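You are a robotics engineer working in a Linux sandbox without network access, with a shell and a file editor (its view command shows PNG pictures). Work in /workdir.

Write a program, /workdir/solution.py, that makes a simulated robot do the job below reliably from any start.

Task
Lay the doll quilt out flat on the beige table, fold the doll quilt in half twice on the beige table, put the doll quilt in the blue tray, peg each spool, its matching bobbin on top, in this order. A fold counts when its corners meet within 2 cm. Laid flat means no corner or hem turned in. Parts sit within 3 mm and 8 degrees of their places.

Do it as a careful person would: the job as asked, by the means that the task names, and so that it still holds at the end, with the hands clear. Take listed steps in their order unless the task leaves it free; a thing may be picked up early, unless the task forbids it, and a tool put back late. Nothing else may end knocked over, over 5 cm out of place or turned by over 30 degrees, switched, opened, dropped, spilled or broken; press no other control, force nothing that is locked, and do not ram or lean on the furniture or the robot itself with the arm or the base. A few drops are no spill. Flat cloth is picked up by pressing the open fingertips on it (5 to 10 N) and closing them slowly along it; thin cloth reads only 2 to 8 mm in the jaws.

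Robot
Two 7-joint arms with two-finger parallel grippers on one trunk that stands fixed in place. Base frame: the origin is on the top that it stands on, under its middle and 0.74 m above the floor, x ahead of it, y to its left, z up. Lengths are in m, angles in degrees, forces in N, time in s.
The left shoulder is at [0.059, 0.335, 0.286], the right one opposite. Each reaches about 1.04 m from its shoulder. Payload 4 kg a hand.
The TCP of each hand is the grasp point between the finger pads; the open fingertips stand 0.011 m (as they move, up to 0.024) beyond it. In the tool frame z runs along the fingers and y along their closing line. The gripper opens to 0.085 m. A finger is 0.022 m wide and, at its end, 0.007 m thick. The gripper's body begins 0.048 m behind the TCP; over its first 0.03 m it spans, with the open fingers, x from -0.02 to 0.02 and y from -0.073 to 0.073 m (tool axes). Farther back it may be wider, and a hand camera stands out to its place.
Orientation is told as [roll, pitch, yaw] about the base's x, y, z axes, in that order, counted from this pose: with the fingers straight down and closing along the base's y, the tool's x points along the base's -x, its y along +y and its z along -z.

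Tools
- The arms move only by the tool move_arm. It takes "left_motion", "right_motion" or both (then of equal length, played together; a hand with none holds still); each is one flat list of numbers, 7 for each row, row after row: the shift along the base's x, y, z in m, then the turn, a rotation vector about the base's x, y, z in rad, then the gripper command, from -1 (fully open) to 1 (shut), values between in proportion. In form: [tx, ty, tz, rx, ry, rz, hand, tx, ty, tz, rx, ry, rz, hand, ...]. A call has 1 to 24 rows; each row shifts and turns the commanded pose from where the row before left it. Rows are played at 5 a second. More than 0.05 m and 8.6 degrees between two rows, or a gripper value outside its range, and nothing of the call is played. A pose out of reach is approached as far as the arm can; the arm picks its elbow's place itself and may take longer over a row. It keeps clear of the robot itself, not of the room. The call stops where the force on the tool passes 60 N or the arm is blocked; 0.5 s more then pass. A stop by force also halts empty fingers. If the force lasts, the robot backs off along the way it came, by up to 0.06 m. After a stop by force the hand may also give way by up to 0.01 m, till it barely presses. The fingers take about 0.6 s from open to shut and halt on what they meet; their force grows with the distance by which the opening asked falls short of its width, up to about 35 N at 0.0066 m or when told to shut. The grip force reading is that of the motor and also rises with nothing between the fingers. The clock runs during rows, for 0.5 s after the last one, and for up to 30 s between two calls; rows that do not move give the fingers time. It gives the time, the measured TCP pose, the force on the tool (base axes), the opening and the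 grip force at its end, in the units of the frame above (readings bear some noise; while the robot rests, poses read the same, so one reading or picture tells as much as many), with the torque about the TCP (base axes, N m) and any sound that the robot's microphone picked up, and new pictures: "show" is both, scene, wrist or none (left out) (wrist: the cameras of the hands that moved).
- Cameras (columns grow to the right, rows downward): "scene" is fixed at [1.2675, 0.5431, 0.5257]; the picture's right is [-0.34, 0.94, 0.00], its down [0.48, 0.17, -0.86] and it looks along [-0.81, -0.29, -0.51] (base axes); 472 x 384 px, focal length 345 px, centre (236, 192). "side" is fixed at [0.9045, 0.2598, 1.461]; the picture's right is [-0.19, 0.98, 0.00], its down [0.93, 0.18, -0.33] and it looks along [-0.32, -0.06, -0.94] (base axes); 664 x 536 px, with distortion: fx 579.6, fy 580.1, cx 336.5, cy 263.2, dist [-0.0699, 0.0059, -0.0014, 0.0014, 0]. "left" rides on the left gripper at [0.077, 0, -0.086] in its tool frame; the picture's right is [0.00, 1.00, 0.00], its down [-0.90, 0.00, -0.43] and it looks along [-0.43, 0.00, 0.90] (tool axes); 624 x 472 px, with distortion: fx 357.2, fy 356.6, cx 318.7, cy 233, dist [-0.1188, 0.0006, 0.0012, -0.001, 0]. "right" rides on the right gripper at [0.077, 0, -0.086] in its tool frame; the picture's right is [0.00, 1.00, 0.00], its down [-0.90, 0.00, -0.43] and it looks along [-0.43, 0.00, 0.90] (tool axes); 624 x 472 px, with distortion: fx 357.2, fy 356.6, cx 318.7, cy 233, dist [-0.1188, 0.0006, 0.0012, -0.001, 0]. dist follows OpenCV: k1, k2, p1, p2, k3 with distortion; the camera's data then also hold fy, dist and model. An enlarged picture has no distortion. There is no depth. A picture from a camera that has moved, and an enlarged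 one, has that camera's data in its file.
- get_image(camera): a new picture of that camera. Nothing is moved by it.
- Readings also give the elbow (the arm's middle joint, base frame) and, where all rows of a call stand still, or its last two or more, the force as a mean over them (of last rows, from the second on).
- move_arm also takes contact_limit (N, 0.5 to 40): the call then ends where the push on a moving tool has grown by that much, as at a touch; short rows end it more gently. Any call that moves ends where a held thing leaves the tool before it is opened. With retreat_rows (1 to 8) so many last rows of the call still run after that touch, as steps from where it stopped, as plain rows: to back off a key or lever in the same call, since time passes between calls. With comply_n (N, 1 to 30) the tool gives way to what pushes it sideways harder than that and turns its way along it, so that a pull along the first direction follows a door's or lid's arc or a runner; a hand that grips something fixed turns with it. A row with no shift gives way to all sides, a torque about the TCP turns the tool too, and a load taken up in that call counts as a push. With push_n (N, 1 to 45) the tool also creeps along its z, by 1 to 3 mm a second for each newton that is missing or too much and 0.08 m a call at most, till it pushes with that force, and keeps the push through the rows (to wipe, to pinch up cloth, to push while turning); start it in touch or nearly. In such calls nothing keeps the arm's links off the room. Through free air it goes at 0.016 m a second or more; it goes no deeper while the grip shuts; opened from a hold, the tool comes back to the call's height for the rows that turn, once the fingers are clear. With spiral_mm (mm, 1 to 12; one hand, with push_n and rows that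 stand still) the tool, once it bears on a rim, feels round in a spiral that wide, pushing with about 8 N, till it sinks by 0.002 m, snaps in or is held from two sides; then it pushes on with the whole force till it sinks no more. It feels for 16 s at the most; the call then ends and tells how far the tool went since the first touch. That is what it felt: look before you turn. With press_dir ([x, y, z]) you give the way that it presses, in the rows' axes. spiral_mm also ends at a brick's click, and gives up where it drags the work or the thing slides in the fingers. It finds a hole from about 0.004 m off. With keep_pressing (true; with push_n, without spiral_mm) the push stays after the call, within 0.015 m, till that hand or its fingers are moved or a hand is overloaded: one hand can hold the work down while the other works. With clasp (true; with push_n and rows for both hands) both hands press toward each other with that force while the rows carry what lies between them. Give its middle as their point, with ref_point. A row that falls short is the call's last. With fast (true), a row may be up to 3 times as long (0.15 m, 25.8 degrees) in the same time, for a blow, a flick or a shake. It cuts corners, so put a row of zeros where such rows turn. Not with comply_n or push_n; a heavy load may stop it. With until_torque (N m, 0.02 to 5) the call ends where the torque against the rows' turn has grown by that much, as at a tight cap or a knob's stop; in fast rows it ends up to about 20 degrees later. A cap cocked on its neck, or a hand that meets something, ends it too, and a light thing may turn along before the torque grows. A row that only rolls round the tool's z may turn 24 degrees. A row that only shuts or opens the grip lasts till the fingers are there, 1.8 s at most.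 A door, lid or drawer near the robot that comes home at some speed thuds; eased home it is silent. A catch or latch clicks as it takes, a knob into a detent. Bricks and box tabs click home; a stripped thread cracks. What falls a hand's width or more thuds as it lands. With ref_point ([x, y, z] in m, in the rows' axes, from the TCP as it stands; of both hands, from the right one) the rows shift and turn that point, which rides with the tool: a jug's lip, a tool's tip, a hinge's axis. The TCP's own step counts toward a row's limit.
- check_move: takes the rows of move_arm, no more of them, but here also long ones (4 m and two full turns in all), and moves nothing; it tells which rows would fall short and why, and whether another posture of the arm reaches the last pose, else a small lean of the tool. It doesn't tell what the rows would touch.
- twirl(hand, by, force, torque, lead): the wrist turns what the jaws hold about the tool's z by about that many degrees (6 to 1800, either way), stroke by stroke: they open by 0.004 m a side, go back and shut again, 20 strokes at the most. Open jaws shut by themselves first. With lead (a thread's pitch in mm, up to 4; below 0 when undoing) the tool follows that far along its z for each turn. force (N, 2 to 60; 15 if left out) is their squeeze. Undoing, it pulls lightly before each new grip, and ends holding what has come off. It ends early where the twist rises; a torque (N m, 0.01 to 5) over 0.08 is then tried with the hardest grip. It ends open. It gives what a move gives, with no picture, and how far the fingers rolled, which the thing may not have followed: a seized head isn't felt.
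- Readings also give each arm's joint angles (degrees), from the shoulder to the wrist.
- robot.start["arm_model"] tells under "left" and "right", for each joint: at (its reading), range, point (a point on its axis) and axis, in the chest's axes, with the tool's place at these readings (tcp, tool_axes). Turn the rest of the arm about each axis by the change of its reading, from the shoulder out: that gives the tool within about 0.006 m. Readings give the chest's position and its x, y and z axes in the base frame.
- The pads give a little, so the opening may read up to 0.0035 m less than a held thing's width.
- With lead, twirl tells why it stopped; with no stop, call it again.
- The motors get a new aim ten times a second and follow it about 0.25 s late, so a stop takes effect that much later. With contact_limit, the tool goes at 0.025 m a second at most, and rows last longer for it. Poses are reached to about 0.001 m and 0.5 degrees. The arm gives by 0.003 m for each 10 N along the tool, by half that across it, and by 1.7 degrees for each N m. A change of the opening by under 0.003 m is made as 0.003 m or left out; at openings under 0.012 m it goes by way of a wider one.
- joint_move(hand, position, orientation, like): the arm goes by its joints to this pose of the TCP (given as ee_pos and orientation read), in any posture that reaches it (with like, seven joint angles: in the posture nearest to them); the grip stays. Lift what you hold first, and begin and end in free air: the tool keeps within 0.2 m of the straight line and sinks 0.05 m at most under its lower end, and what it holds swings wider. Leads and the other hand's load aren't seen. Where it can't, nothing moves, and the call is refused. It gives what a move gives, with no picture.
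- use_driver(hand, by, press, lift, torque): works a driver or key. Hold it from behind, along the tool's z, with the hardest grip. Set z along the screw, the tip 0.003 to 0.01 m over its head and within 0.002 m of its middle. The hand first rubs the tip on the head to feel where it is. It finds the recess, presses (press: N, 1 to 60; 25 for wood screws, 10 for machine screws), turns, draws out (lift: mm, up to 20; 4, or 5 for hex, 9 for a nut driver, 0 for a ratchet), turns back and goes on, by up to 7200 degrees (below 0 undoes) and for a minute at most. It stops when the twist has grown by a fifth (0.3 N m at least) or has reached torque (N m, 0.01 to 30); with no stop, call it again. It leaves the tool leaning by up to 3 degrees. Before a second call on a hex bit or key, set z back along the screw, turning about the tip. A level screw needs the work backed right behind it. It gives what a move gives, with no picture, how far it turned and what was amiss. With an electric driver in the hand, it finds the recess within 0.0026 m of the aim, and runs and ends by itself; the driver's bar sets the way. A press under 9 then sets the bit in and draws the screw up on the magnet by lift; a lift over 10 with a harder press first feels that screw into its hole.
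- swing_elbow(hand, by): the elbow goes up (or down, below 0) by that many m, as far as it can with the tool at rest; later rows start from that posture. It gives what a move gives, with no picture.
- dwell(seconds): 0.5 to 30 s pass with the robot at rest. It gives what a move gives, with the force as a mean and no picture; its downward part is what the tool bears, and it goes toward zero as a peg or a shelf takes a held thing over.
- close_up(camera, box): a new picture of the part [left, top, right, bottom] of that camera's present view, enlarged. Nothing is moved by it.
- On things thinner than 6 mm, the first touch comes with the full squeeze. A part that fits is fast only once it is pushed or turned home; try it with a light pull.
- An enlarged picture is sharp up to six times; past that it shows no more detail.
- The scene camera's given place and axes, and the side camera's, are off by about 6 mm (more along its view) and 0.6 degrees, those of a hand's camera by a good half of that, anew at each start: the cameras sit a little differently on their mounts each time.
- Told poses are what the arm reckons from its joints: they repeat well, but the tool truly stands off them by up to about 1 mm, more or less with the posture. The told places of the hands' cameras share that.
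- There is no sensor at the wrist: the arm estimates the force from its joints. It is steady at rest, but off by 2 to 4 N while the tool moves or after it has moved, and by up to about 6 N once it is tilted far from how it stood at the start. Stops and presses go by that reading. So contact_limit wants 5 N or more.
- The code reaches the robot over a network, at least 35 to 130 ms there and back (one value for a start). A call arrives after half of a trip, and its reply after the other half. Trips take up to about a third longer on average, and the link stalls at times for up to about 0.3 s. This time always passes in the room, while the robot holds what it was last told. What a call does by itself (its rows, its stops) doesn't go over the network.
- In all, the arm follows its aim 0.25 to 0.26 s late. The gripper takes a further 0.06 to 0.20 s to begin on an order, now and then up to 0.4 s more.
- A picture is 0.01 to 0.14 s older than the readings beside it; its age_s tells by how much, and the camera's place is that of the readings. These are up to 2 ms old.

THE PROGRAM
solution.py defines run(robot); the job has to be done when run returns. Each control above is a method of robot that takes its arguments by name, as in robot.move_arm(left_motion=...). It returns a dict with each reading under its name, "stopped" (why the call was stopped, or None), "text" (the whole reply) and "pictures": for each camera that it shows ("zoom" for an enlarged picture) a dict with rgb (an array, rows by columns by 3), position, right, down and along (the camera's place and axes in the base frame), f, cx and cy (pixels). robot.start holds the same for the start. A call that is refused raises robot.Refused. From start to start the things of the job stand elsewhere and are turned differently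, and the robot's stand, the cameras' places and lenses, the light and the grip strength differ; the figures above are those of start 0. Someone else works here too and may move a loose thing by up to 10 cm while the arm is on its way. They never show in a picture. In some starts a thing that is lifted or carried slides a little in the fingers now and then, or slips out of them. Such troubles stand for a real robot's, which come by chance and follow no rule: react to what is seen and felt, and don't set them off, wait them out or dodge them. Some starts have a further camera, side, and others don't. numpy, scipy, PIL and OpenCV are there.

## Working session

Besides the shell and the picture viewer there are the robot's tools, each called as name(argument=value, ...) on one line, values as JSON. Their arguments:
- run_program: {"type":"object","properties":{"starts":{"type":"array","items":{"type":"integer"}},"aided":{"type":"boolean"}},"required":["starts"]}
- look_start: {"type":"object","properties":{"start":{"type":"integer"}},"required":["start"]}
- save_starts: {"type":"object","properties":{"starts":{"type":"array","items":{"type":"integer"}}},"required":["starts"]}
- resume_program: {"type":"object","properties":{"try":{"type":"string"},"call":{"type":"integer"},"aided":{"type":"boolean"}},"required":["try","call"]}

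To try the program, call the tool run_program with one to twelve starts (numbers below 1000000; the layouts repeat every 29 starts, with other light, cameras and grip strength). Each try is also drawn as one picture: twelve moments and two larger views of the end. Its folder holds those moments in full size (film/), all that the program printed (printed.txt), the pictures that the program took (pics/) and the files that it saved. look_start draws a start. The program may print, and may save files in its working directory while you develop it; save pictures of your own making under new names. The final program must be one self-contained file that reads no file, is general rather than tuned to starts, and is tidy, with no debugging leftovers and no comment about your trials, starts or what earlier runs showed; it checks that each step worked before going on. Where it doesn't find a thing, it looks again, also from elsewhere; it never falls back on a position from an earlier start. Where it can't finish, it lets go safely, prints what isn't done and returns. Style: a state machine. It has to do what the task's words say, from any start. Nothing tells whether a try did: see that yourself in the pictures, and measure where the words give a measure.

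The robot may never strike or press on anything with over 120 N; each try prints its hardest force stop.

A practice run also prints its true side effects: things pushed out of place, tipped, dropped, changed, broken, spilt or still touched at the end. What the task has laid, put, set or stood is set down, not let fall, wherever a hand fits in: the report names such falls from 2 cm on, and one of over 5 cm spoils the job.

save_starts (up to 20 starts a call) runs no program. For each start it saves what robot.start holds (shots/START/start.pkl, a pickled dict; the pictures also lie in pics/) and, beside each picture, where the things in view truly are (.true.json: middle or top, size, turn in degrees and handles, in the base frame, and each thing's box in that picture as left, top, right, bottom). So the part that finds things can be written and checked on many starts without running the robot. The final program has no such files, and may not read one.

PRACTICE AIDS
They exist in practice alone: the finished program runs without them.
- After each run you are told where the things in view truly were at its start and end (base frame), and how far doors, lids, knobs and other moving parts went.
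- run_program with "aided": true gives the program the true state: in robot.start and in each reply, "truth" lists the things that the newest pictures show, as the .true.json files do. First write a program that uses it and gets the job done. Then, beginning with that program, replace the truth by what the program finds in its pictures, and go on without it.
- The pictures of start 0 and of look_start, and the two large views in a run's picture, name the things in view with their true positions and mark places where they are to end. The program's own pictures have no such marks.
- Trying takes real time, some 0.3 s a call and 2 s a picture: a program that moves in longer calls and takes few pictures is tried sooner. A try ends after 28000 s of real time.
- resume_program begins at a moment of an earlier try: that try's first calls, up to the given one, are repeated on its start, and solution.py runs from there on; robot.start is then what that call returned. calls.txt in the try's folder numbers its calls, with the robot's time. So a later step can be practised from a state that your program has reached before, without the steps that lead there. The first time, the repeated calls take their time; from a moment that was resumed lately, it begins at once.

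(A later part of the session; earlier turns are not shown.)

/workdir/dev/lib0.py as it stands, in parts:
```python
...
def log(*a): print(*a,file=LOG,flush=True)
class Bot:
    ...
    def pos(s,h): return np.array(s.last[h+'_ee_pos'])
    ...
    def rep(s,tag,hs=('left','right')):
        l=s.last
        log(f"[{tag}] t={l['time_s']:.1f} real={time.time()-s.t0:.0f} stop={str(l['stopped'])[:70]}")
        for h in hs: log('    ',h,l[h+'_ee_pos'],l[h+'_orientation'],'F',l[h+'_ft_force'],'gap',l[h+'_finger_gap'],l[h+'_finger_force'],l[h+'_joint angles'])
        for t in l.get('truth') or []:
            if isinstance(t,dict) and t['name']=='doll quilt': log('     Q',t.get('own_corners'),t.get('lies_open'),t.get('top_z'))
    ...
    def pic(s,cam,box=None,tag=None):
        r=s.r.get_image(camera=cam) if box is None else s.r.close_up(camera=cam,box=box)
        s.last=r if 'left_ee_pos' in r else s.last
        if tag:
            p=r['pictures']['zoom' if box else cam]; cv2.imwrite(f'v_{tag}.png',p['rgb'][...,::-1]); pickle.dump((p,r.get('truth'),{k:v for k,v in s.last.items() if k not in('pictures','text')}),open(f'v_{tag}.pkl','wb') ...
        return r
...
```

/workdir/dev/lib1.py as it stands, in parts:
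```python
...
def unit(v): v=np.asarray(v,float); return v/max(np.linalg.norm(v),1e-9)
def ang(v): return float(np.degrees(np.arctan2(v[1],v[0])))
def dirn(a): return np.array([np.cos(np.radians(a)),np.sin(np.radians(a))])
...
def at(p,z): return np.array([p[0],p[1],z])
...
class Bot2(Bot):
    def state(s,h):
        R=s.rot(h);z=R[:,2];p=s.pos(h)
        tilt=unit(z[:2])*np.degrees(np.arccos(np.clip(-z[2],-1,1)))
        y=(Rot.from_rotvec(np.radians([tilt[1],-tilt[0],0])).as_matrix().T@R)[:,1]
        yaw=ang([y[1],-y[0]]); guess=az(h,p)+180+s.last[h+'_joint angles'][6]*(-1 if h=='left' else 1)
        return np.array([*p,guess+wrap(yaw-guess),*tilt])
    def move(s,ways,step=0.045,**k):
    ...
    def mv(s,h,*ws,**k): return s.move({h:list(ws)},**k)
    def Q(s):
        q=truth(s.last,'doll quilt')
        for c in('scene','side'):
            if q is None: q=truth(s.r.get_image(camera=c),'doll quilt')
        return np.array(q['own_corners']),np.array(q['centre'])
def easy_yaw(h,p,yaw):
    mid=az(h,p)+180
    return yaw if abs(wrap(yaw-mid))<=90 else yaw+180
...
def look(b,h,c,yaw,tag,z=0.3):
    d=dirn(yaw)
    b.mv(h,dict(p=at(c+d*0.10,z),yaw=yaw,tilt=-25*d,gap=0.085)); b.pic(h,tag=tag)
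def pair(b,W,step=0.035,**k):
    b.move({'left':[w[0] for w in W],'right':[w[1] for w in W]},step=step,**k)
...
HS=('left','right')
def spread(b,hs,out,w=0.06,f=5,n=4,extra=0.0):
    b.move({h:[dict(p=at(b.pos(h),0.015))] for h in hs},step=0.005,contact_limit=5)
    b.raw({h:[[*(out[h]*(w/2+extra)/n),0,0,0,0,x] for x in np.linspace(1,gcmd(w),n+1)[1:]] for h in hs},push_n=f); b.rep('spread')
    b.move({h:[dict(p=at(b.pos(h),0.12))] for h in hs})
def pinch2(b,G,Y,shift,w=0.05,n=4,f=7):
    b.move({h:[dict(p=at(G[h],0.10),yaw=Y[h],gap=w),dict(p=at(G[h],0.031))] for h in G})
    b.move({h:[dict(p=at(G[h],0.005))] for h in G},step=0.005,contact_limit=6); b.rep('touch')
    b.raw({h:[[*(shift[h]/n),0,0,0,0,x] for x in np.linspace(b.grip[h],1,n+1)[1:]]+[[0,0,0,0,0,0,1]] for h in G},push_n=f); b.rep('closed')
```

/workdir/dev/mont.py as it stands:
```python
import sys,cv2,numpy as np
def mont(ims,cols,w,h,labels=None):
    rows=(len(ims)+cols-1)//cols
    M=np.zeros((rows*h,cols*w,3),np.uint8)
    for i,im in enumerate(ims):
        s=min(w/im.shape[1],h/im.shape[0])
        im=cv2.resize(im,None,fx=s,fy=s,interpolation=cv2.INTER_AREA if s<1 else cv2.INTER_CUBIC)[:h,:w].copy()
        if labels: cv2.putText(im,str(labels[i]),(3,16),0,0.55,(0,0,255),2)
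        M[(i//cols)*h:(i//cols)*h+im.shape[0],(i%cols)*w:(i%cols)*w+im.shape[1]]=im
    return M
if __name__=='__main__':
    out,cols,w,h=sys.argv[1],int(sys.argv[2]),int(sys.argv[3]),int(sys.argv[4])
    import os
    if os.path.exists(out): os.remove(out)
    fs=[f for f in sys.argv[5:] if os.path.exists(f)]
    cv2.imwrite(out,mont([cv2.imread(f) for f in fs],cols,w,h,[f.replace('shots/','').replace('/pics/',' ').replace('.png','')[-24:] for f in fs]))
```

View /workdir/view/a.png

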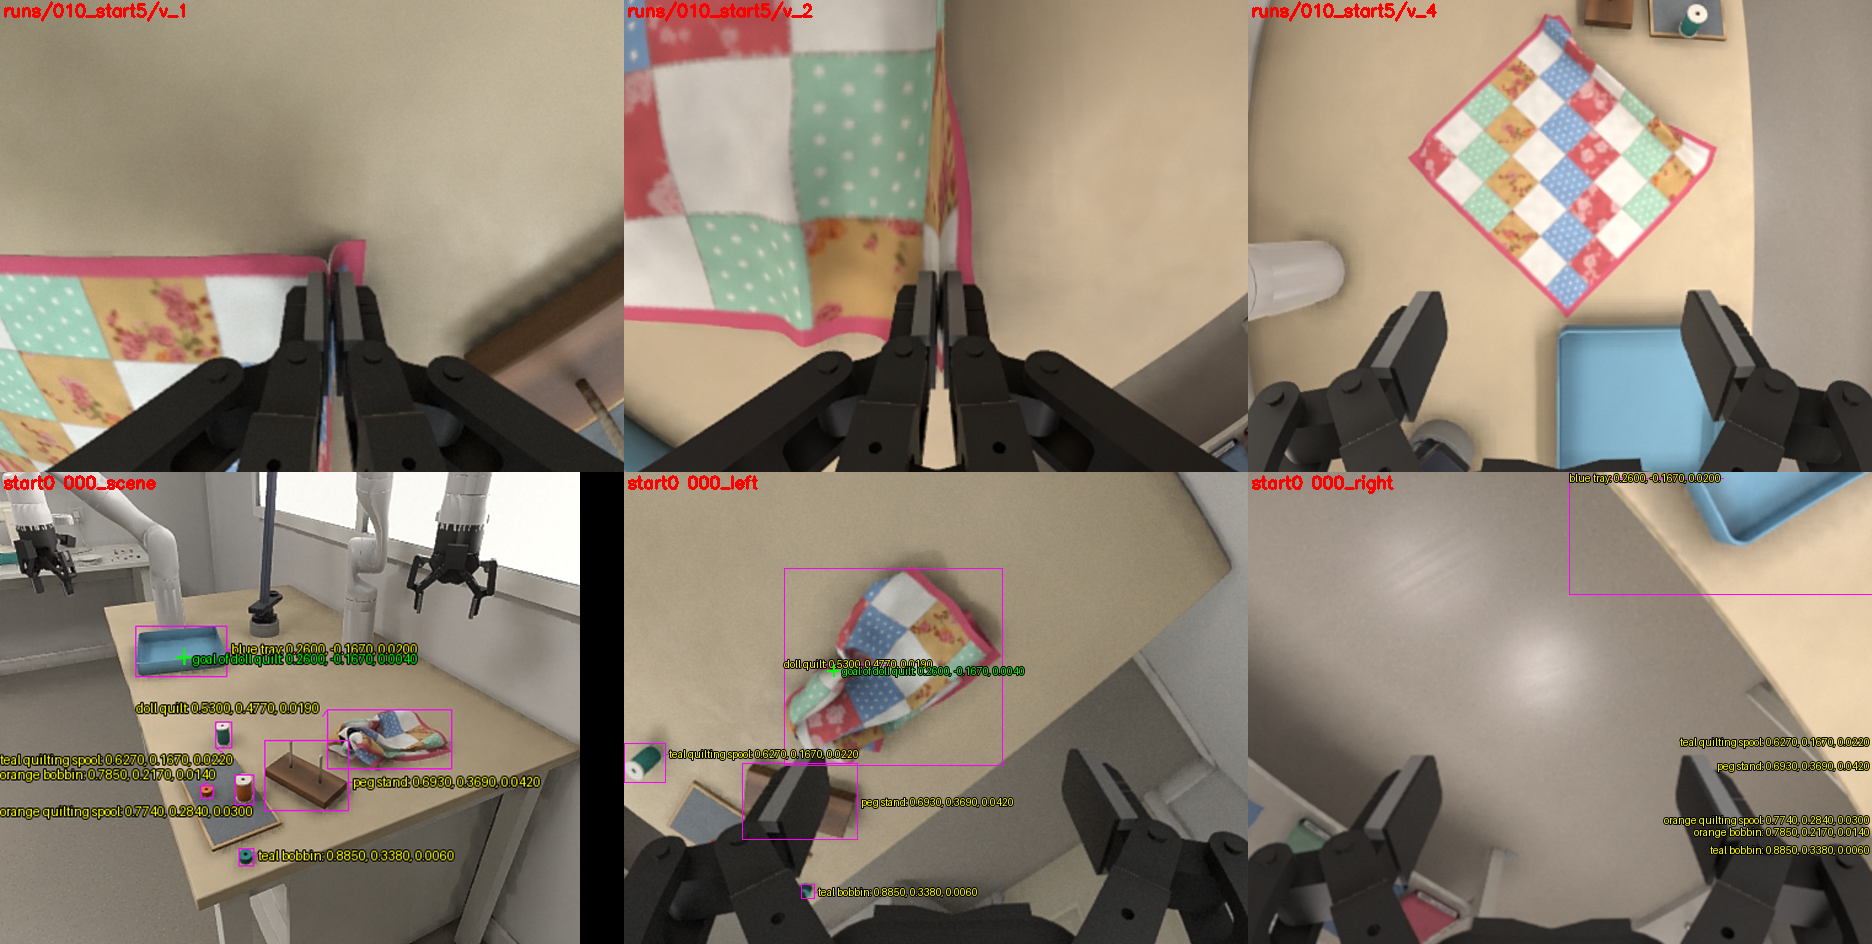

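```bash
cd /workdir; cat dev/e3.py; cat runs/009_start5/log.txt | cut -c1-200; python3 dev/mont.py view/a.png 3 624 472 runs/006_start{1,3,4,5,6,8}/v_1.png
```

```text
def run(robot):
    b=Bot2(robot); sid=start_id(robot)
    C,c=b.Q(); d=unit((c-C[3])[:2]); g=C[3,:2]+d*0.02
    pinch(b,'left',g,ang(d)-90)
    b.mv('left',dict(p=at(g,0.12)),dict(p=[0.45,0.5,0.47]),dict(p=[0.38,0.1,0.47],yaw=180),dict(p=[0.38,0.15,0.33]),dict(p=[0.36,0.47,0.05])); b.rep('laid',['left'])
    look(b,'right',np.array([0.38,0.25]),-135,'1')
    C,c=b.Q(); d=unit((c-C[1])[:2]); g=C[1,:2]+d*0.04
    pinch(b,'right',g,easy_yaw('right',g,ang(d)))
    L=np.linalg.norm((b.pos('left')-b.pos('right'))[:2]); log('span',L)
    pl,pr=b.pos('left'),b.pos('right')
    m=np.array([0.45,0.26]);u=dirn(90)*L/2
    def both(m,z,**k): return dict(p=at(m+u,z),**k),dict(p=at(m-u,z),**k)
    W=[(dict(p=at(pl,0.27)),dict(p=at(pr,0.27))),both(np.array([0.53,0.26]),0.27),both(np.array([0.33,0.26]),0.04)]
    b.move({'left':[w[0] for w in W],'right':[w[1] for w in W]},step=0.035); b.rep('tri')
    b.mv('left',dict(gap=0.06),dict(),dict(),dict(p=at(b.pos('left'),0.12)))
    look(b,'left',np.array([0.42,0.26]),150,'2')
    C,c=b.Q(); k=0 if C[0,2]>C[2,2] else 2
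    d=unit((c-C[k])[:2]); g=C[k,:2]+d*0.036
    pinch(b,'left',g,easy_yaw('left',g,ang(d)))
    pl,pr=b.pos('left'),b.pos('right')
    u=dirn(90)*0.105
    W=[(dict(p=at(pl,0.15)),dict(p=at(pr,0.15))),both(np.array([0.42,0.2]),0.36),both(np.array([0.55,0.2]),0.33)]
    b.move({'left':[w[0] for w in W],'right':[w[1] for w in W]},step=0.035); b.rep('hang')
    b.pic('scene',tag='3')
    e=np.array([0.28,0.2]); l,r=both(e,0.035); l['yaw']=easy_yaw('left',e+u,-45); r['yaw']=easy_yaw('right',e-u,45)
    b.move({'left':[l],'right':[r]},step=0.03); b.rep('flat')
    b.move({h:[dict(gap=0.06),dict(),dict(),dict(p=at(b.pos(h),0.12))] for h in('left','right')}); b.rep('released')
    b.mv('right',dict(p=[0.4,-0.2,0.25]))
    look(b,'left',np.array([0.42,0.2]),150,'4'); b.rep('end')
[[0.554 0.262 0.001]
 [0.311 0.069 0.009]
 [0.386 0.22  0.001]
 [0.345 0.493 0.001]]
[touch] t=30.8 real=10 stop=stopped in row 4 (left hand): the force on the tool changed by as much
     left [0.5219, 0.2747, 0.0221] [0.0, 0.0, -141.4] F [0.1, -1.3, 0.0] gap 0.0503 0.2 [6.1, 43.4, -0.8, 102.5, 0.8, 34.1, -46.0]
     Q [[0.554, 0.262, 0.001], [0.311, 0.069, 0.009], [0.386, 0.22, 0.001], [0.345, 0.493, 0.001]] 0.69 0.035
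[closed] t=33.0 real=18 stop=None
     left [0.508, 0.2942, 0.0253] [0.4, 0.3, -141.2] F [1.0, -1.5, 10.1] gap 0.0024 7.4 [3.7, 41.6, -0.9, 106.2, 1.1, 31.7, -44.1]
     Q [[0.531, 0.294, 0.0], [0.311, 0.069, 0.009], [0.386, 0.22, 0.001], [0.345, 0.493, 0.001]] 0.66 0.035
[touch] t=36.5 real=28 stop=stopped in row 4 (right hand): the force on the tool changed by as muc
     right [0.3077, 0.1035, 0.0219] [-0.1, 0.0, -141.3] F [-0.9, -2.4, 4.1] gap 0.0503 0.0 [57.3, 46.3, -4.2, 95.3, 4.7, 38.5, -25.3]
     Q [[0.531, 0.294, 0.0], [0.312, 0.07, 0.01], [0.386, 0.22, 0.001], [0.345, 0.493, 0.001]] 0.66 0.035
[closed] t=38.1 real=35 stop=None
     right [0.293, 0.1227, 0.025] [0.2, -0.1, -141.7] F [1.4, -2.8, 6.8] gap 0.002 9.7 [60.4, 46.9, -3.8, 92.8, 4.4, 40.6, -28.0]
     Q [[0.531, 0.294, 0.0], [0.287, 0.099, 0.011], [0.386, 0.22, 0.001], [0.345, 0.493, 0.001]] 0.62 0.035
[hang] t=42.1 real=53 stop=None
     left [0.3998, 0.2869, 0.3591] [0.1, 0.1, -90.2] F [-0.5, 0.9, -3.2] gap 0.0024 7.4 [13.7, 3.9, 7.2, 92.9, -0.4, 83.2, -96.3]
     right [0.3987, 0.0517, 0.3571] [-0.2, 0.1, -90.0] F [0.1, -1.5, 2.0] gap 0.002 9.8 [39.1, 29.0, -17.3, 60.0, 8.1, 92.1, 36.0]
     Q [[0.407, 0.306, 0.319], [0.416, 0.035, 0.328], [0.407, 0.018, 0.049], [0.426, 0.316, 0.056]] 0.15 0.35
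[taut] t=44.1 real=61 stop=None
     left [0.4, 0.3193, 0.3591] [0.1, -0.1, -89.7] F [0.6, -3.5, -3.1] gap 0.0024 6.3 [10.4, 3.5, 9.6, 93.3, -0.6, 83.1, -91.0]
     right [0.4, 0.0216, 0.3601] [-0.2, 0.2, -90.0] F [0.5, 3.0, 2.0] gap 0.002 9.5 [35.6, 25.7, -17.5, 64.8, 7.2, 90.5, 38.7]
     Q [[0.407, 0.337, 0.319], [0.417, 0.006, 0.33], [0.407, 0.001, 0.05], [0.405, 0.327, 0.052]] 0.06 0.352
[flat] t=48.9 real=75 stop=None
     left [0.5506, 0.3084, 0.0299] [-0.5, 0.2, -90.2] F [-1.5, -3.7, -1.5] gap 0.0024 7.2 [6.0, 44.8, 5.6, 96.5, -6.0, 39.5, -87.2]
     right [0.5505, 0.0116, 0.0298] [0.2, -0.1, -90.0] F [-0.1, 0.8, 2.9] gap 0.0024 9.2 [28.8, 56.0, -12.3, 71.2, 12.8, 54.1, 46.8]
     Q [[0.563, 0.322, 0.001], [0.568, -0.003, 0.011], [0.307, -0.017, 0.001], [0.267, 0.314, 0.003]] 0.86 0.026
[released] t=51.0 real=82 stop=None
     left [0.5501, 0.3085, 0.1216] [0.4, 0.0, -90.1] F [2.1, 0.3, -5.0] gap 0.0598 0.2 [6.9, 35.4, 7.1, 93.7, -5.4, 50.8, -87.6]
     right [0.5506, 0.0109, 0.121] [0.4, 0.1, -90.1] F [-1.1, -1.0, 1.1] gap 0.0598 0.0 [28.2, 49.0, -13.7, 67.4, 11.6, 64.6, 47.7]
     Q [[0.577, 0.316, 0.001], [0.603, 0.003, 0.009], [0.307, -0.017, 0.001], [0.267, 0.314, 0.003]] 0.91 0.026
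[end] t=55.2 real=89 stop=None
     left [0.4497, 0.5001, 0.2489] [0.1, -0.3, -90.1] F [-0.4, -1.7, -2.0] gap 0.0598 0.2 [-15.3, 19.0, 11.8, 94.8, -4.5, 66.8, -61.7]
     right [0.3482, 0.079, 0.4001] [0.1, 25.1, -134.6] F [-0.9, -1.7, 3.6] gap 0.0853 0.0 [49.1, 8.4, -10.6, 85.7, 8.5, 61.8, -16.3]
     Q [[0.577, 0.316, 0.001], [0.603, 0.003, 0.009], [0.307, -0.017, 0.001], [0.267, 0.314, 0.003]] 0.91 0.026
```

View /workdir/view/a.png

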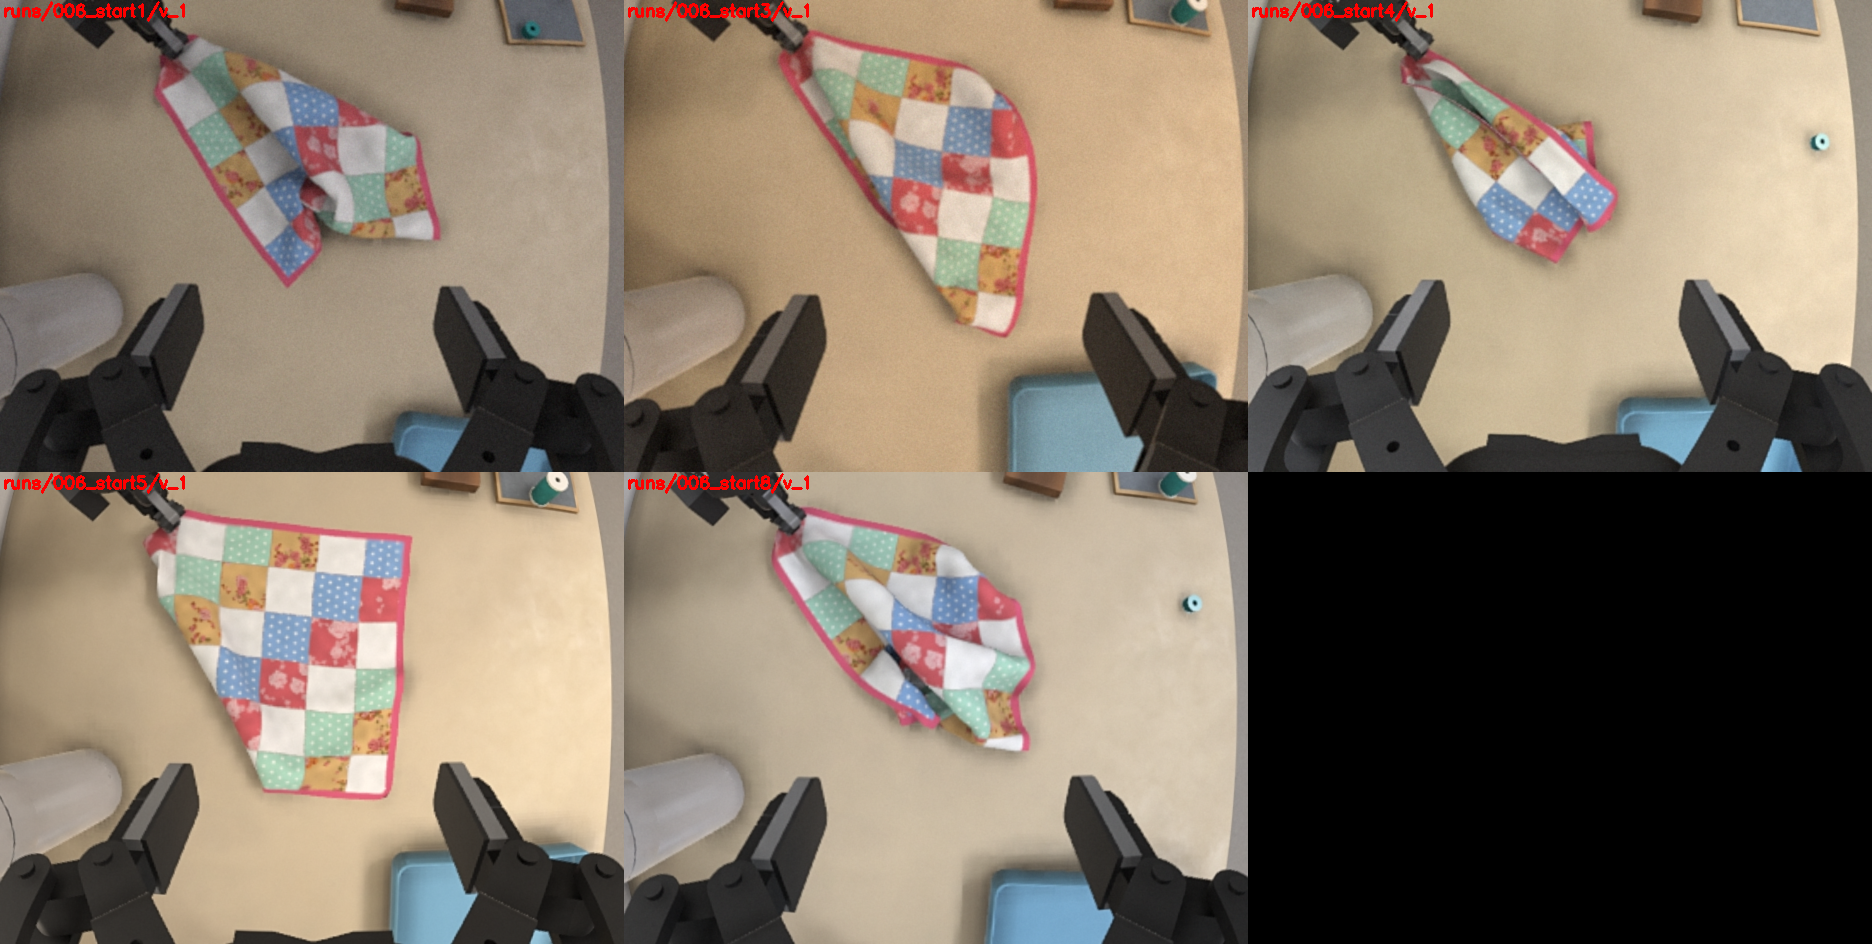

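```bash
cd /workdir; cat > dev/e5.py <<'E'
def grab(b,spec,w=0.04,first=0.007,side=0.014,together=False):
    # spec: {hand:(corner,closing dir inward,side dir inward)}
    G={h:c+e*(first+w/2)+s*side for h,(c,e,s) in spec.items()}
    Y={h:easy_yaw(h,G[h],ang(e)-90) for h,(c,e,s) in spec.items()}
    S={h:e*w/2 for h,(c,e,s) in spec.items()}
    if together: pinch2(b,G,Y,S,w)
    else:
        for h in spec: pinch2(b,{h:G[h]},Y,S,w)
def run(robot):
    b=Bot2(robot)
    b.mv('left',dict(gap=0.06),dict(),dict(),dict(p=at(b.pos('left'),0.15)))
    C,c=b.Q(); C=C[:,:2]
    e=unit(C[1]-C[0]); s=np.array([-e[1],e[0]]); s*=np.sign(s@(c[:2]-C[0]))
    grab(b,{'left':(C[0],e,s),'right':(C[1],-e,s)})
    pl,pr=b.pos('left'),b.pos('right'); L=np.linalg.norm(pl-pr); log('span',L)
    a0=ang(pl-pr); Y={h:b.state(h)[3] for h in HS}
    def both(m,z,s,a=90):
        u=dirn(a)*s/2; m=np.array(m); return dict(p=at(m+u,z),yaw=Y['left']+a-a0),dict(p=at(m-u,z),yaw=Y['right']+a-a0)
    m=(pl+pr)[:2]/2; S=0.238
    pair(b,[both(m,0.12,min(L,S),a0),both([0.40,0.17],0.37,min(L,S)),both([0.40,0.17],0.37,S)],0.04); b.rep('hang')
    b.pic('scene',tag='1')
    pair(b,[both([0.27,0.17],0.37,S),both([0.30,0.18],0.30,S),both([0.50,0.19],0.10,S),both([0.555,0.19],0.05,S),both([0.56,0.19],0.033,S)],0.03); b.rep('flat')
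    b.pic('scene',tag='2')
    spread(b,HS,{'left':np.array([0,1.]),'right':np.array([0,-1.])},w=0.04)
    b.mv('left',dict(p=[0.45,0.5,0.25]))
    look(b,'right',np.array([0.42,0.15]),-135,'3',0.4); b.rep('end')
    C,c=b.Q(); C=C[:,:2]
    # fold the near hem onto the far one
    A,B,A2,B2=C[3],C[2],C[0],C[1]
    e=unit(B-A); s=unit(A2+B2-A-B)
    grab(b,{'left':(A,e,s),'right':(B,-e,s)},together=True)
    pl,pr=b.pos('left'),b.pos('right'); D=np.linalg.norm((A2+B2-A-B)/2)
    W=[]
    for f,z,t in((0.0,0.05,0),(0.2,0.11,0),(0.5,0.17,10),(0.8,0.09,25),(0.93,0.04,30)):
        W.append(tuple(dict(p=at(p[:2]+s*(D-0.014)*f,z),tilt=-s*t) for p in(pl,pr)))
    pair(b,W,0.03); b.rep('folded')
    b.pic('scene',tag='4')
    b.move({h:[dict(gap=0.04,tilt=-s*30),dict(tilt=-s*30),dict(tilt=-s*30),dict(p=at(b.pos(h)[:2]+s*0.04,0.10))] for h in HS}); b.rep('released')
    b.mv('left',dict(p=[0.45,0.5,0.25]))
    look(b,'right',np.array([0.42,0.15]),-135,'5',0.4); b.rep('end')
E
cat dev/lib0.py dev/lib1.py dev/e5.py > solution.py; cat runs/006_start5/calls.txt | head -10
```

```text
1 5.4 s move_arm
2 6.8 s move_arm
3 8.4 s move_arm
4 11.4 s move_arm
5 16.8 s move_arm
6 20.6 s move_arm
7 24.8 s move_arm
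8 24.9 s get_image
9 26.9 s move_arm
10 28.6 s move_arm
```

resume_program(try="runs/006_start5", call=8, aided=true)

```text
start 5: the program ran to its end; ended at 95 s after 29 calls; force stops 0; side effects: none; picture: runs/011_start5/film.png
truly, at the start (base frame, m): doll quilt middle [0.518, 0.475, 0.017], its own corners [[0.559, 0.481, 0.001], [0.547, 0.397, 0.001], [0.402, 0.548, 0.001], [0.576, 0.619, 0.002]], 29% lying open; beige table top [0.172, 0.082, 0.0], turned 45.0 degrees; basket top [0.269, -0.157, 0.004], turned 45.0 degrees; peg stand middle [0.685, 0.319, 0.042], turned 40.0 degrees; teal quilting spool middle [0.717, 0.188, 0.03], turned 56.0 degrees; teal bobbin middle [0.655, 0.472, 0.006], turned 141.0 degrees; orange quilting spool middle [0.776, 0.282, 0.03], turned 45.0 degrees; orange bobbin middle [0.784, 0.214, 0.014], turned 45.0 degrees; blue tray middle [0.269, -0.157, 0.02], turned 45.0 degrees
truly, at the end (base frame, m): doll quilt middle [0.412, 0.163, 0.003], its own corners [[0.568, 0.337, 0.004], [0.58, 0.026, 0.011], [0.336, 0.025, 0.005], [0.239, 0.309, 0.003]], 90% lying open; beige table top [0.172, 0.082, 0.0], turned 45.0 degrees; basket top [0.269, -0.157, 0.004], turned 45.0 degrees; peg stand middle [0.685, 0.319, 0.042], turned 40.0 degrees; teal quilting spool middle [0.717, 0.188, 0.03], turned 56.0 degrees; teal bobbin middle [0.655, 0.472, 0.006], turned 141.0 degrees; orange quilting spool middle [0.776, 0.282, 0.03], turned 45.0 degrees; orange bobbin middle [0.784, 0.214, 0.014], turned 45.0 degrees; peg stand parts board middle [0.78, 0.249, 0.004], turned 45.0 degrees
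```

```bash
cd /workdir; cut -c1-150 runs/011_start5/log.txt; python3 dev/mont.py view/a.png 3 624 472 runs/011_start5/v_{1,2,3,4,5}.png
```

```text
[touch] t=30.5 real=7 stop=stopped in row 4 (left hand): the force on the tool changed by as much
     left [0.5249, 0.2563, 0.0238] [0.3, 0.1, 128.7] F [1.1, -2.1, -2.4] gap 0.0401 0.0 [-6.9, 46.8, -24.3, 100.5, 27.9, 38.9, 18.6]
     right [0.3094, 0.1787, 0.2995] [0.3, 25.2, -134.7] F [1.0, -0.9, -0.2] gap 0.0853 0.1 [68.5, 20.4, -1.1, 88.3, 14.2, 49.1, -31.5]
     Q [[0.554, 0.262, 0.0], [0.311, 0.069, 0.009], [0.386, 0.22, 0.001], [0.345, 0.493, 0.001]] 0.69 0.035
[closed] t=32.5 real=12 stop=None
     left [0.5105, 0.2437, 0.0251] [-0.3, 0.1, 128.7] F [1.0, -0.1, 7.5] gap 0.002 7.7 [-4.4, 45.3, -23.3, 103.4, 28.3, 36.9, 15.7]
     right [0.3094, 0.1787, 0.2996] [0.3, 25.2, -134.7] F [1.1, -1.0, -0.4] gap 0.0853 0.1 [68.5, 20.4, -1.1, 88.3, 14.2, 49.1, -31.6]
     Q [[0.53, 0.241, 0.0], [0.311, 0.069, 0.009], [0.386, 0.22, 0.001], [0.351, 0.497, 0.001]] 0.67 0.035
[touch] t=37.4 real=22 stop=stopped in row 4 (right hand): the force on the tool changed by as muc
     left [0.5105, 0.2439, 0.0254] [-0.3, 0.1, 128.7] F [1.0, 0.5, -1.2] gap 0.0017 7.2 [-4.4, 45.2, -23.3, 103.4, 28.2, 36.9, 15.7]
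     right [0.3235, 0.0971, 0.0232] [0.0, 0.1, -51.4] F [-0.5, -1.7, 4.4] gap 0.0405 0.7 [45.1, 48.7, -21.3, 94.2, 24.1, 41.7, 50.5]
     Q [[0.532, 0.236, 0.001], [0.311, 0.07, 0.01], [0.386, 0.22, 0.001], [0.352, 0.498, 0.001]] 0.67 0.035
[closed] t=39.5 real=27 stop=None
     left [0.5105, 0.2438, 0.0254] [-0.3, 0.1, 128.7] F [1.1, 0.4, -1.5] gap 0.0017 7.6 [-4.4, 45.2, -23.3, 103.4, 28.2, 36.9, 15.7]
     right [0.3398, 0.1096, 0.0249] [0.3, -0.2, -51.6] F [-1.1, -2.7, 7.2] gap 0.002 43.5 [44.9, 50.1, -21.4, 90.0, 24.1, 44.3, 51.7]
     Q [[0.532, 0.236, 0.001], [0.34, 0.087, 0.008], [0.386, 0.22, 0.001], [0.352, 0.498, 0.001]] 0.64 0.035
span 0.21713677717051982
[hang] t=42.5 real=35 stop=None
     left [0.3993, 0.2892, 0.3695] [0.3, 0.0, -179.7] F [0.3, -3.0, -2.2] gap 0.0017 7.2 [-13.7, 4.8, -22.1, 90.4, 1.5, 85.1, -8.7]
     right [0.399, 0.0504, 0.3684] [-0.6, 0.2, 0.1] F [0.9, -2.0, 1.8] gap 0.002 43.7 [28.5, 33.5, -42.4, 56.7, 22.1, 97.3, 117.0]
     Q [[0.413, 0.302, 0.339], [0.417, 0.035, 0.34], [0.436, 0.038, 0.069], [0.399, 0.291, 0.034]] 0.18 0.36
[flat] t=48.4 real=51 stop=None
     left [0.5601, 0.3092, 0.0327] [-0.3, 0.0, -179.3] F [-1.0, -0.5, -1.4] gap 0.0017 7.4 [-6.8, 46.5, -14.9, 94.3, 16.8, 41.5, -17.0]
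     right [0.5601, 0.0712, 0.0324] [0.5, 0.0, 0.4] F [-0.2, -1.6, 1.3] gap 0.002 43.6 [25.3, 64.7, -33.7, 58.2, 33.2, 65.2, 124.1]
     Q [[0.569, 0.325, 0.007], [0.579, 0.056, 0.011], [0.336, 0.026, 0.005], [0.235, 0.307, 0.003]] 0.87 0.029
[spread] t=51.4 real=58 stop=None
     left [0.5598, 0.33, 0.025] [0.0, 0.0, -179.3] F [1.1, -1.3, -0.8] gap 0.0405 0.1 [-9.4, 47.2, -14.9, 94.8, 17.0, 40.3, -14.6]
     right [0.5605, 0.0507, 0.0253] [-0.1, -0.2, 0.3] F [-1.5, -1.4, 2.7] gap 0.0405 0.0 [23.4, 63.9, -33.2, 61.8, 33.7, 63.0, 124.0]
     Q [[0.566, 0.337, 0.008], [0.58, 0.024, 0.012], [0.336, 0.025, 0.005], [0.239, 0.309, 0.003]] 0.91 0.028
[end] t=59.5 real=67 stop=None
     left [0.451, 0.5004, 0.2498] [0.0, 0.0, -179.3] F [1.3, -2.5, -1.4] gap 0.0405 0.1 [-37.0, 20.3, -18.2, 93.7, 6.8, 67.0, 16.5]
     right [0.3498, 0.0791, 0.4004] [-0.3, 25.0, -135.3] F [0.2, -0.9, 1.6] gap 0.0853 0.1 [44.5, 8.8, -15.9, 85.5, 9.6, 62.0, -17.6]
     Q [[0.568, 0.337, 0.004], [0.58, 0.026, 0.011], [0.336, 0.025, 0.005], [0.239, 0.309, 0.003]] 0.9 0.028
[touch] t=81.7 real=85 stop=None
     left [0.2823, 0.3026, 0.035] [0.1, -0.3, -179.9] F [-1.3, 0.5, -2.0] gap 0.0405 0.1 [-41.1, 69.1, -86.2, 145.3, 80.5, 70.6, -101.9]
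     right [0.3425, 0.0502, 0.0374] [-0.3, 2.3, -135.2] F [-0.5, -2.2, 2.8] gap 0.0405 0.0 [45.6, 42.2, -11.6, 102.7, 14.0, 34.2, -20.7]
     Q [[0.568, 0.337, 0.004], [0.58, 0.026, 0.011], [0.336, 0.025, 0.005], [0.239, 0.309, 0.003]] 0.9 0.028
[closed] t=83.3 real=87 stop=None
     left [0.2886, 0.2837, 0.0326] [0.3, -0.6, -179.9] F [-0.7, 0.3, -0.8] gap 0.0 34.8 [-37.0, 69.2, -84.9, 143.5, 80.5, 70.0, -103.9]
     right [0.3365, 0.0686, 0.0358] [-0.4, 2.0, -135.2] F [0.1, -1.1, 2.8] gap 0.0 32.8 [47.6, 43.4, -11.5, 100.0, 13.5, 35.9, -21.9]
     Q [[0.568, 0.337, 0.004], [0.58, 0.026, 0.011], [0.336, 0.025, 0.005], [0.239, 0.309, 0.003]] 0.9 0.028
[folded] t=87.0 real=90 stop=None
     left [0.5067, 0.2946, 0.0896] [1.3, -25.3, 179.9] F [1.0, -1.3, -0.4] gap 0.0 35.2 [-26.9, 76.1, -80.0, 73.7, 54.9, 101.6, -46.0]
     right [0.5394, 0.0784, 0.1036] [-15.2, -16.5, -132.8] F [0.5, -1.4, 2.8] gap 0.0 32.3 [34.5, 81.2, -16.1, 2.3, 3.3, 115.3, 6.3]
     Q [[0.568, 0.337, 0.004], [0.58, 0.026, 0.011], [0.336, 0.025, 0.005], [0.239, 0.309, 0.003]] 0.9 0.028
[released] t=88.5 real=93 stop=None
     left [0.5069, 0.2945, 0.0904] [1.1, -29.6, -180.0] F [-1.1, 0.0, -3.6] gap 0.0401 0.0 [-24.5, 75.8, -75.7, 68.6, 50.9, 103.9, -42.5]
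     right [0.5394, 0.0785, 0.1036] [-15.2, -16.5, -132.8] F [0.4, -1.4, 2.8] gap 0.0401 0.0 [34.5, 81.2, -16.1, 2.3, 3.3, 115.3, 6.3]
     Q [[0.568, 0.337, 0.004], [0.58, 0.026, 0.011], [0.336, 0.025, 0.005], [0.239, 0.309, 0.003]] 0.9 0.028
[end] t=95.0 real=102 stop=None
     left [0.4715, 0.4492, 0.2252] [0.2, -4.8, 178.5] F [-1.6, -0.5, -2.3] gap 0.0401 0.0 [-57.0, 57.5, -92.6, 90.3, 54.7, 96.0, -33.3]
     right [0.3499, 0.0793, 0.4] [-0.2, 25.1, -134.9] F [1.4, -1.0, 1.1] gap 0.0853 0.0 [41.2, 9.1, -19.9, 85.4, 10.5, 62.0, -18.0]
     Q [[0.568, 0.337, 0.004], [0.58, 0.026, 0.011], [0.336, 0.025, 0.005], [0.239, 0.309, 0.003]] 0.9 0.028
```

View /workdir/view/a.png

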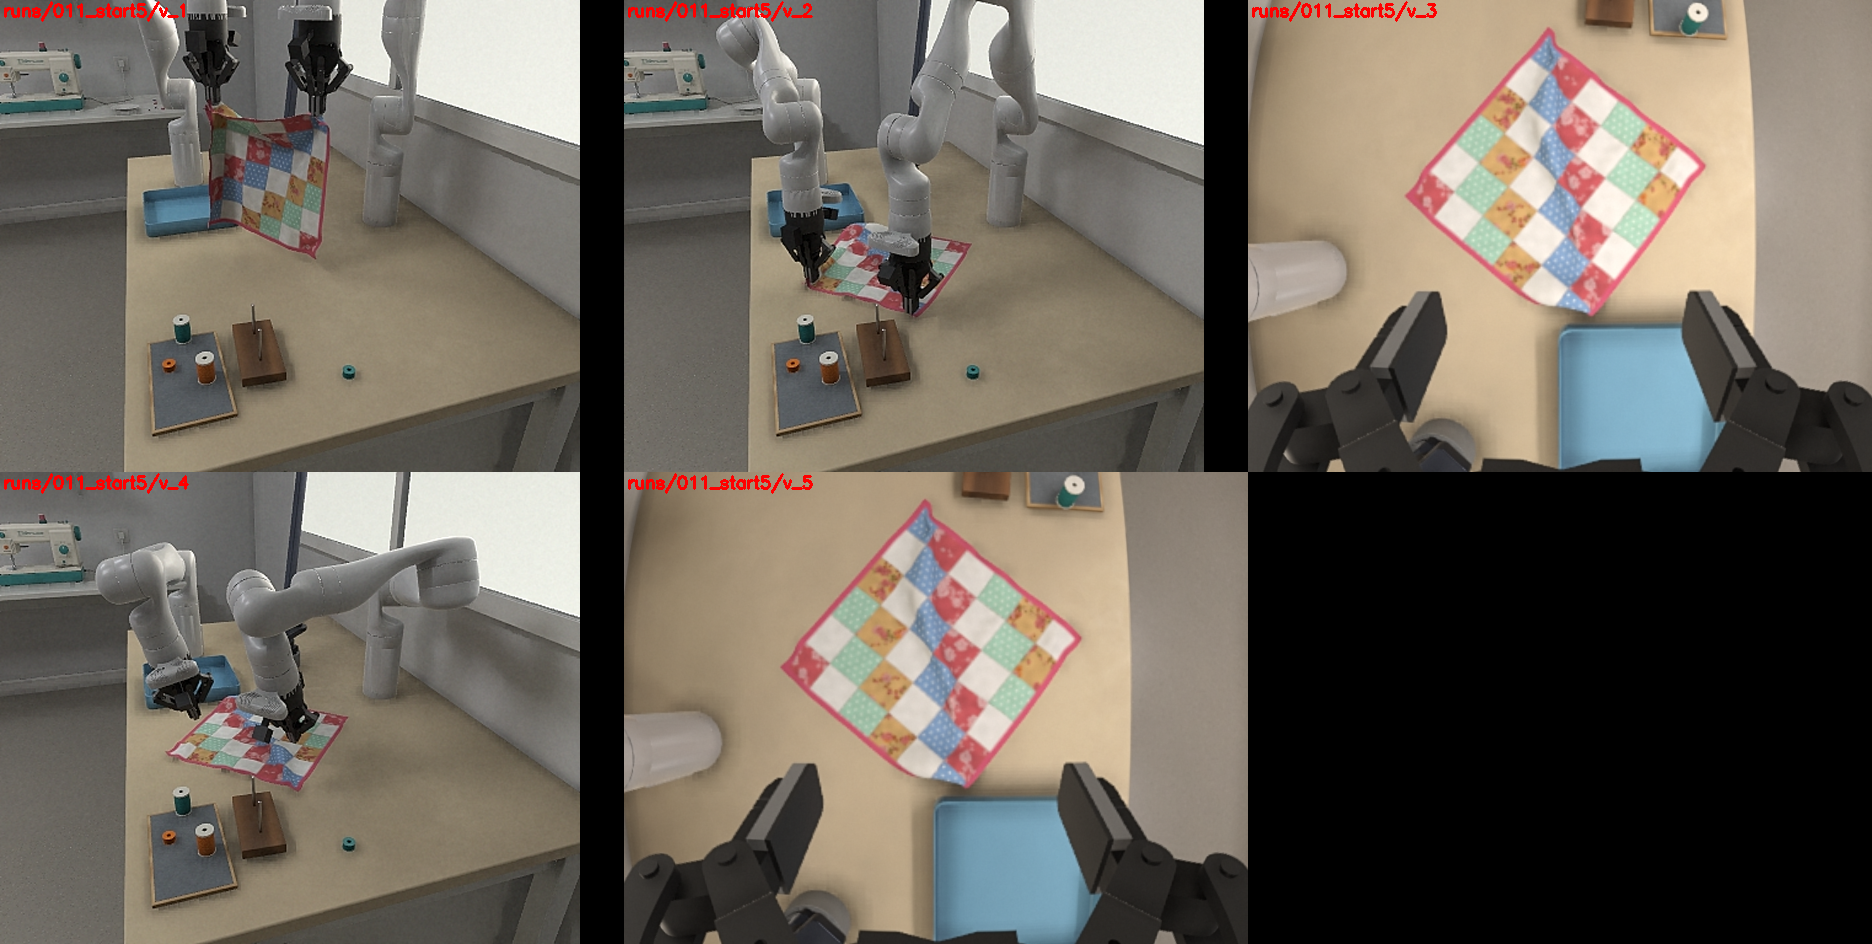

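```bash
cd /workdir; cat > dev/map.py <<'E'
import json,glob,numpy as np,cv2
S=1100;img=np.full((1100,1200,3),255,np.uint8)
def px(p): return (int((0.75-p[1])*S*0.95),int((1.0-p[0])*S*0.95))
def rect(c,s,yaw,col,th=1):
    a=np.radians(yaw);R=np.array([[np.cos(a),-np.sin(a)],[np.sin(a),np.cos(a)]])
    P=[np.array(c[:2])+R@(np.array(s[:2])*k/2) for k in([1,1],[1,-1],[-1,-1],[-1,1])]
    cv2.polylines(img,[np.array([px(p) for p in P])],True,col,th)
rect([0.172,0.082],[1.42,0.8],45,(0,0,0),2)
for s in range(29):
    T={}
    for f in glob.glob(f'shots/{s}/pics/*.true.json'):
        for t in json.load(open(f))['things']: T[t['name']]=t
    t=T['blue tray'];rect(t['centre'],t['size'],t['yaw'],(255,120,0))
    t=T['peg stand'];rect(t['centre'],t['size'],t['yaw'],(0,60,120))
    for n,t in T.items():
        if 'board' in n: rect(t['centre'],t['size'],t['yaw'],(120,120,120))
        if 'teal' in n or 'orange' in n:
            cv2.circle(img,px(t['centre']),int(t['size'][0]/2*S),(130,130,0) if 'teal' in n else (0,120,255),-1 if 'spool' in n else 2)
            if 'teal' in n: cv2.putText(img,str(s),px(t['centre']),0,0.45,(0,0,255),1)
    cv2.polylines(img,[np.array([px(p) for p in T['doll quilt']['corners']])],True,(200,150,255),1)
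for c in([0.06,0.33],[0.06,-0.33]):
    for r in(0.05,0.28,0.72): cv2.circle(img,px(c),int(r*S*0.95),(0,160,0),1)
for x in np.arange(0,1.01,0.1): cv2.putText(img,f'x{x:.1f}',px([x,0.74]),0,0.5,(0,0,0),1)
for y in np.arange(-0.3,0.71,0.1): cv2.putText(img,f'y{y:.1f}',px([0.98,y]),0,0.5,(0,0,0),1)
for x in np.arange(0,1.01,0.1):
    for y in np.arange(-0.3,0.71,0.1): cv2.circle(img,px([x,y]),2,(0,0,0),-1)
cv2.imwrite('view/a.png',img)
E
python3 dev/map.py
```

```text
(no output)
```

View /workdir/view/a.png

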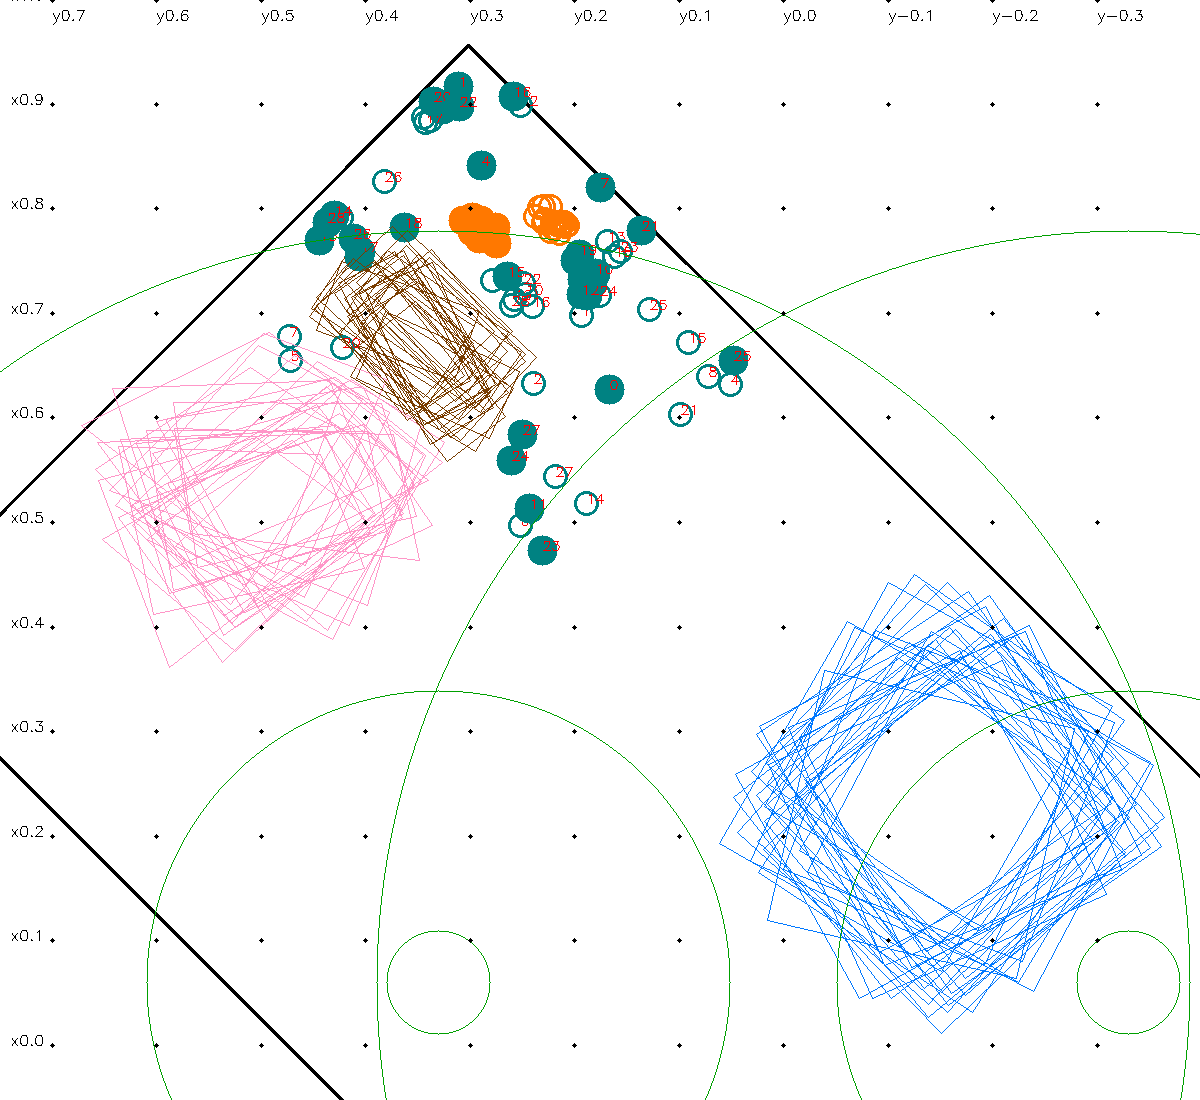

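```bash
cd /workdir; cat > dev/e6.py <<'E'
U,V=dirn(45),dirn(135); M=np.array([0.44,0.18])
def grab(b,spec,w=0.05,first=0.004,side=0.018):
    G={h:c+e*(first+w/2)+s*side for h,(c,e,s) in spec.items()}
    Y={h:easy_yaw(h,G[h],ang(e)-90) for h,(c,e,s) in spec.items()}
    pinch2(b,G,Y,{h:e*w/2 for h,(c,e,s) in spec.items()},w)
def view(b,tag):
    b.mv('left',dict(p=[0.48,0.5,0.25]))
    look(b,'right',M,-135,tag,0.4); b.rep('view '+tag)
    C,c=b.Q(); return C[:,:2],c[:2]
def letgo(b,hs,d):
    b.move({h:[dict(gap=0.06),dict(),dict(),dict(p=at(b.pos(h)[:2]+d*0.02,0.11))] for h in hs}); b.rep('released',hs)
def run(robot):
    b=Bot2(robot)
    S=np.linalg.norm(b.pos('left')-b.pos('right'))
    def both(v,z): m=M+V*v; return dict(p=at(m+U*S/2,z),yaw=-135),dict(p=at(m-U*S/2,z),yaw=-135)
    pair(b,[both(-0.15,0.37),both(-0.21,0.35),both(-0.18,0.29),both(0.08,0.06),both(0.113,0.036)],0.03); b.rep('flat')
    b.pic('scene',tag='1')
    letgo(b,HS,V)
    C,c=view(b,'2')
    A,B,A2,B2=C[0],C[1],C[3],C[2]
    e=unit(B-A); s=unit(A2+B2-A-B)
    grab(b,{'left':(A,s,e),'right':(B,s,-e)})
    P={h:b.pos(h)[:2] for h in HS}; T={'left':A2+e*0.018-s*0.05,'right':B2-e*0.018-s*0.05}
    pair(b,[tuple(dict(p=at(P[h]+(T[h]-P[h])*f,z)) for h in HS) for f,z in((0.0,0.05),(0.15,0.10),(0.5,0.145),(0.85,0.07),(1,0.04))],0.03); b.rep('folded')
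    b.pic('scene',tag='3')
    letgo(b,HS,s)
    C,c=view(b,'4')
    # second fold with one hand
    A=(C[0]+C[3])/2; B=(C[1]+C[2])/2; e=unit(B-A); n=np.array([-e[1],e[0]]); n*=np.sign(n@(c-A))
    b.mv('right',dict(p=[0.4,-0.2,0.25]))
    grab(b,{'left':(A+n*0.08,e,n)},side=0)
    P=b.pos('left')[:2]; T=B+n*0.08-e*0.05
    b.mv('left',*[dict(p=at(P+(T-P)*f,z)) for f,z in((0.0,0.05),(0.15,0.10),(0.5,0.145),(0.85,0.075),(1,0.045))],step=0.03); b.rep('folded')
    b.pic('scene',tag='5')
    letgo(b,['left'],e)
    C,c=view(b,'6')
E
cat dev/lib0.py dev/lib1.py dev/e6.py > solution.py
```

```text
(no output)
```

resume_program(try="runs/009_start5", call=18, aided=true)

```text
start 5: the program ran to its end; ended at 93 s after 26 calls; force stops 0; side effects: none; picture: runs/012_start5/film.png
truly, at the start (base frame, m): doll quilt middle [0.518, 0.475, 0.017], its own corners [[0.559, 0.481, 0.001], [0.547, 0.397, 0.001], [0.402, 0.548, 0.001], [0.576, 0.619, 0.002]], 29% lying open; beige table top [0.172, 0.082, 0.0], turned 45.0 degrees; basket top [0.269, -0.157, 0.004], turned 45.0 degrees; peg stand middle [0.685, 0.319, 0.042], turned 40.0 degrees; teal quilting spool middle [0.717, 0.188, 0.03], turned 56.0 degrees; teal bobbin middle [0.655, 0.472, 0.006], turned 141.0 degrees; orange quilting spool middle [0.776, 0.282, 0.03], turned 45.0 degrees; orange bobbin middle [0.784, 0.214, 0.014], turned 45.0 degrees; blue tray middle [0.269, -0.157, 0.02], turned 45.0 degrees
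truly, at the end (base frame, m): doll quilt middle [0.498, 0.101, 0.002], its own corners [[0.587, 0.258, 0.002], [0.338, 0.04, 0.001], [0.43, -0.065, 0.002], [0.658, 0.17, 0.001]], 39% lying open; beige table top [0.172, 0.082, 0.0], turned 45.0 degrees; basket top [0.269, -0.157, 0.004], turned 45.0 degrees; peg stand middle [0.685, 0.319, 0.042], turned 40.0 degrees; teal quilting spool middle [0.717, 0.188, 0.03], turned 56.0 degrees; teal bobbin middle [0.655, 0.472, 0.006], turned 141.0 degrees; orange quilting spool middle [0.776, 0.282, 0.03], turned 45.0 degrees; orange bobbin middle [0.784, 0.214, 0.014], turned 45.0 degrees
```

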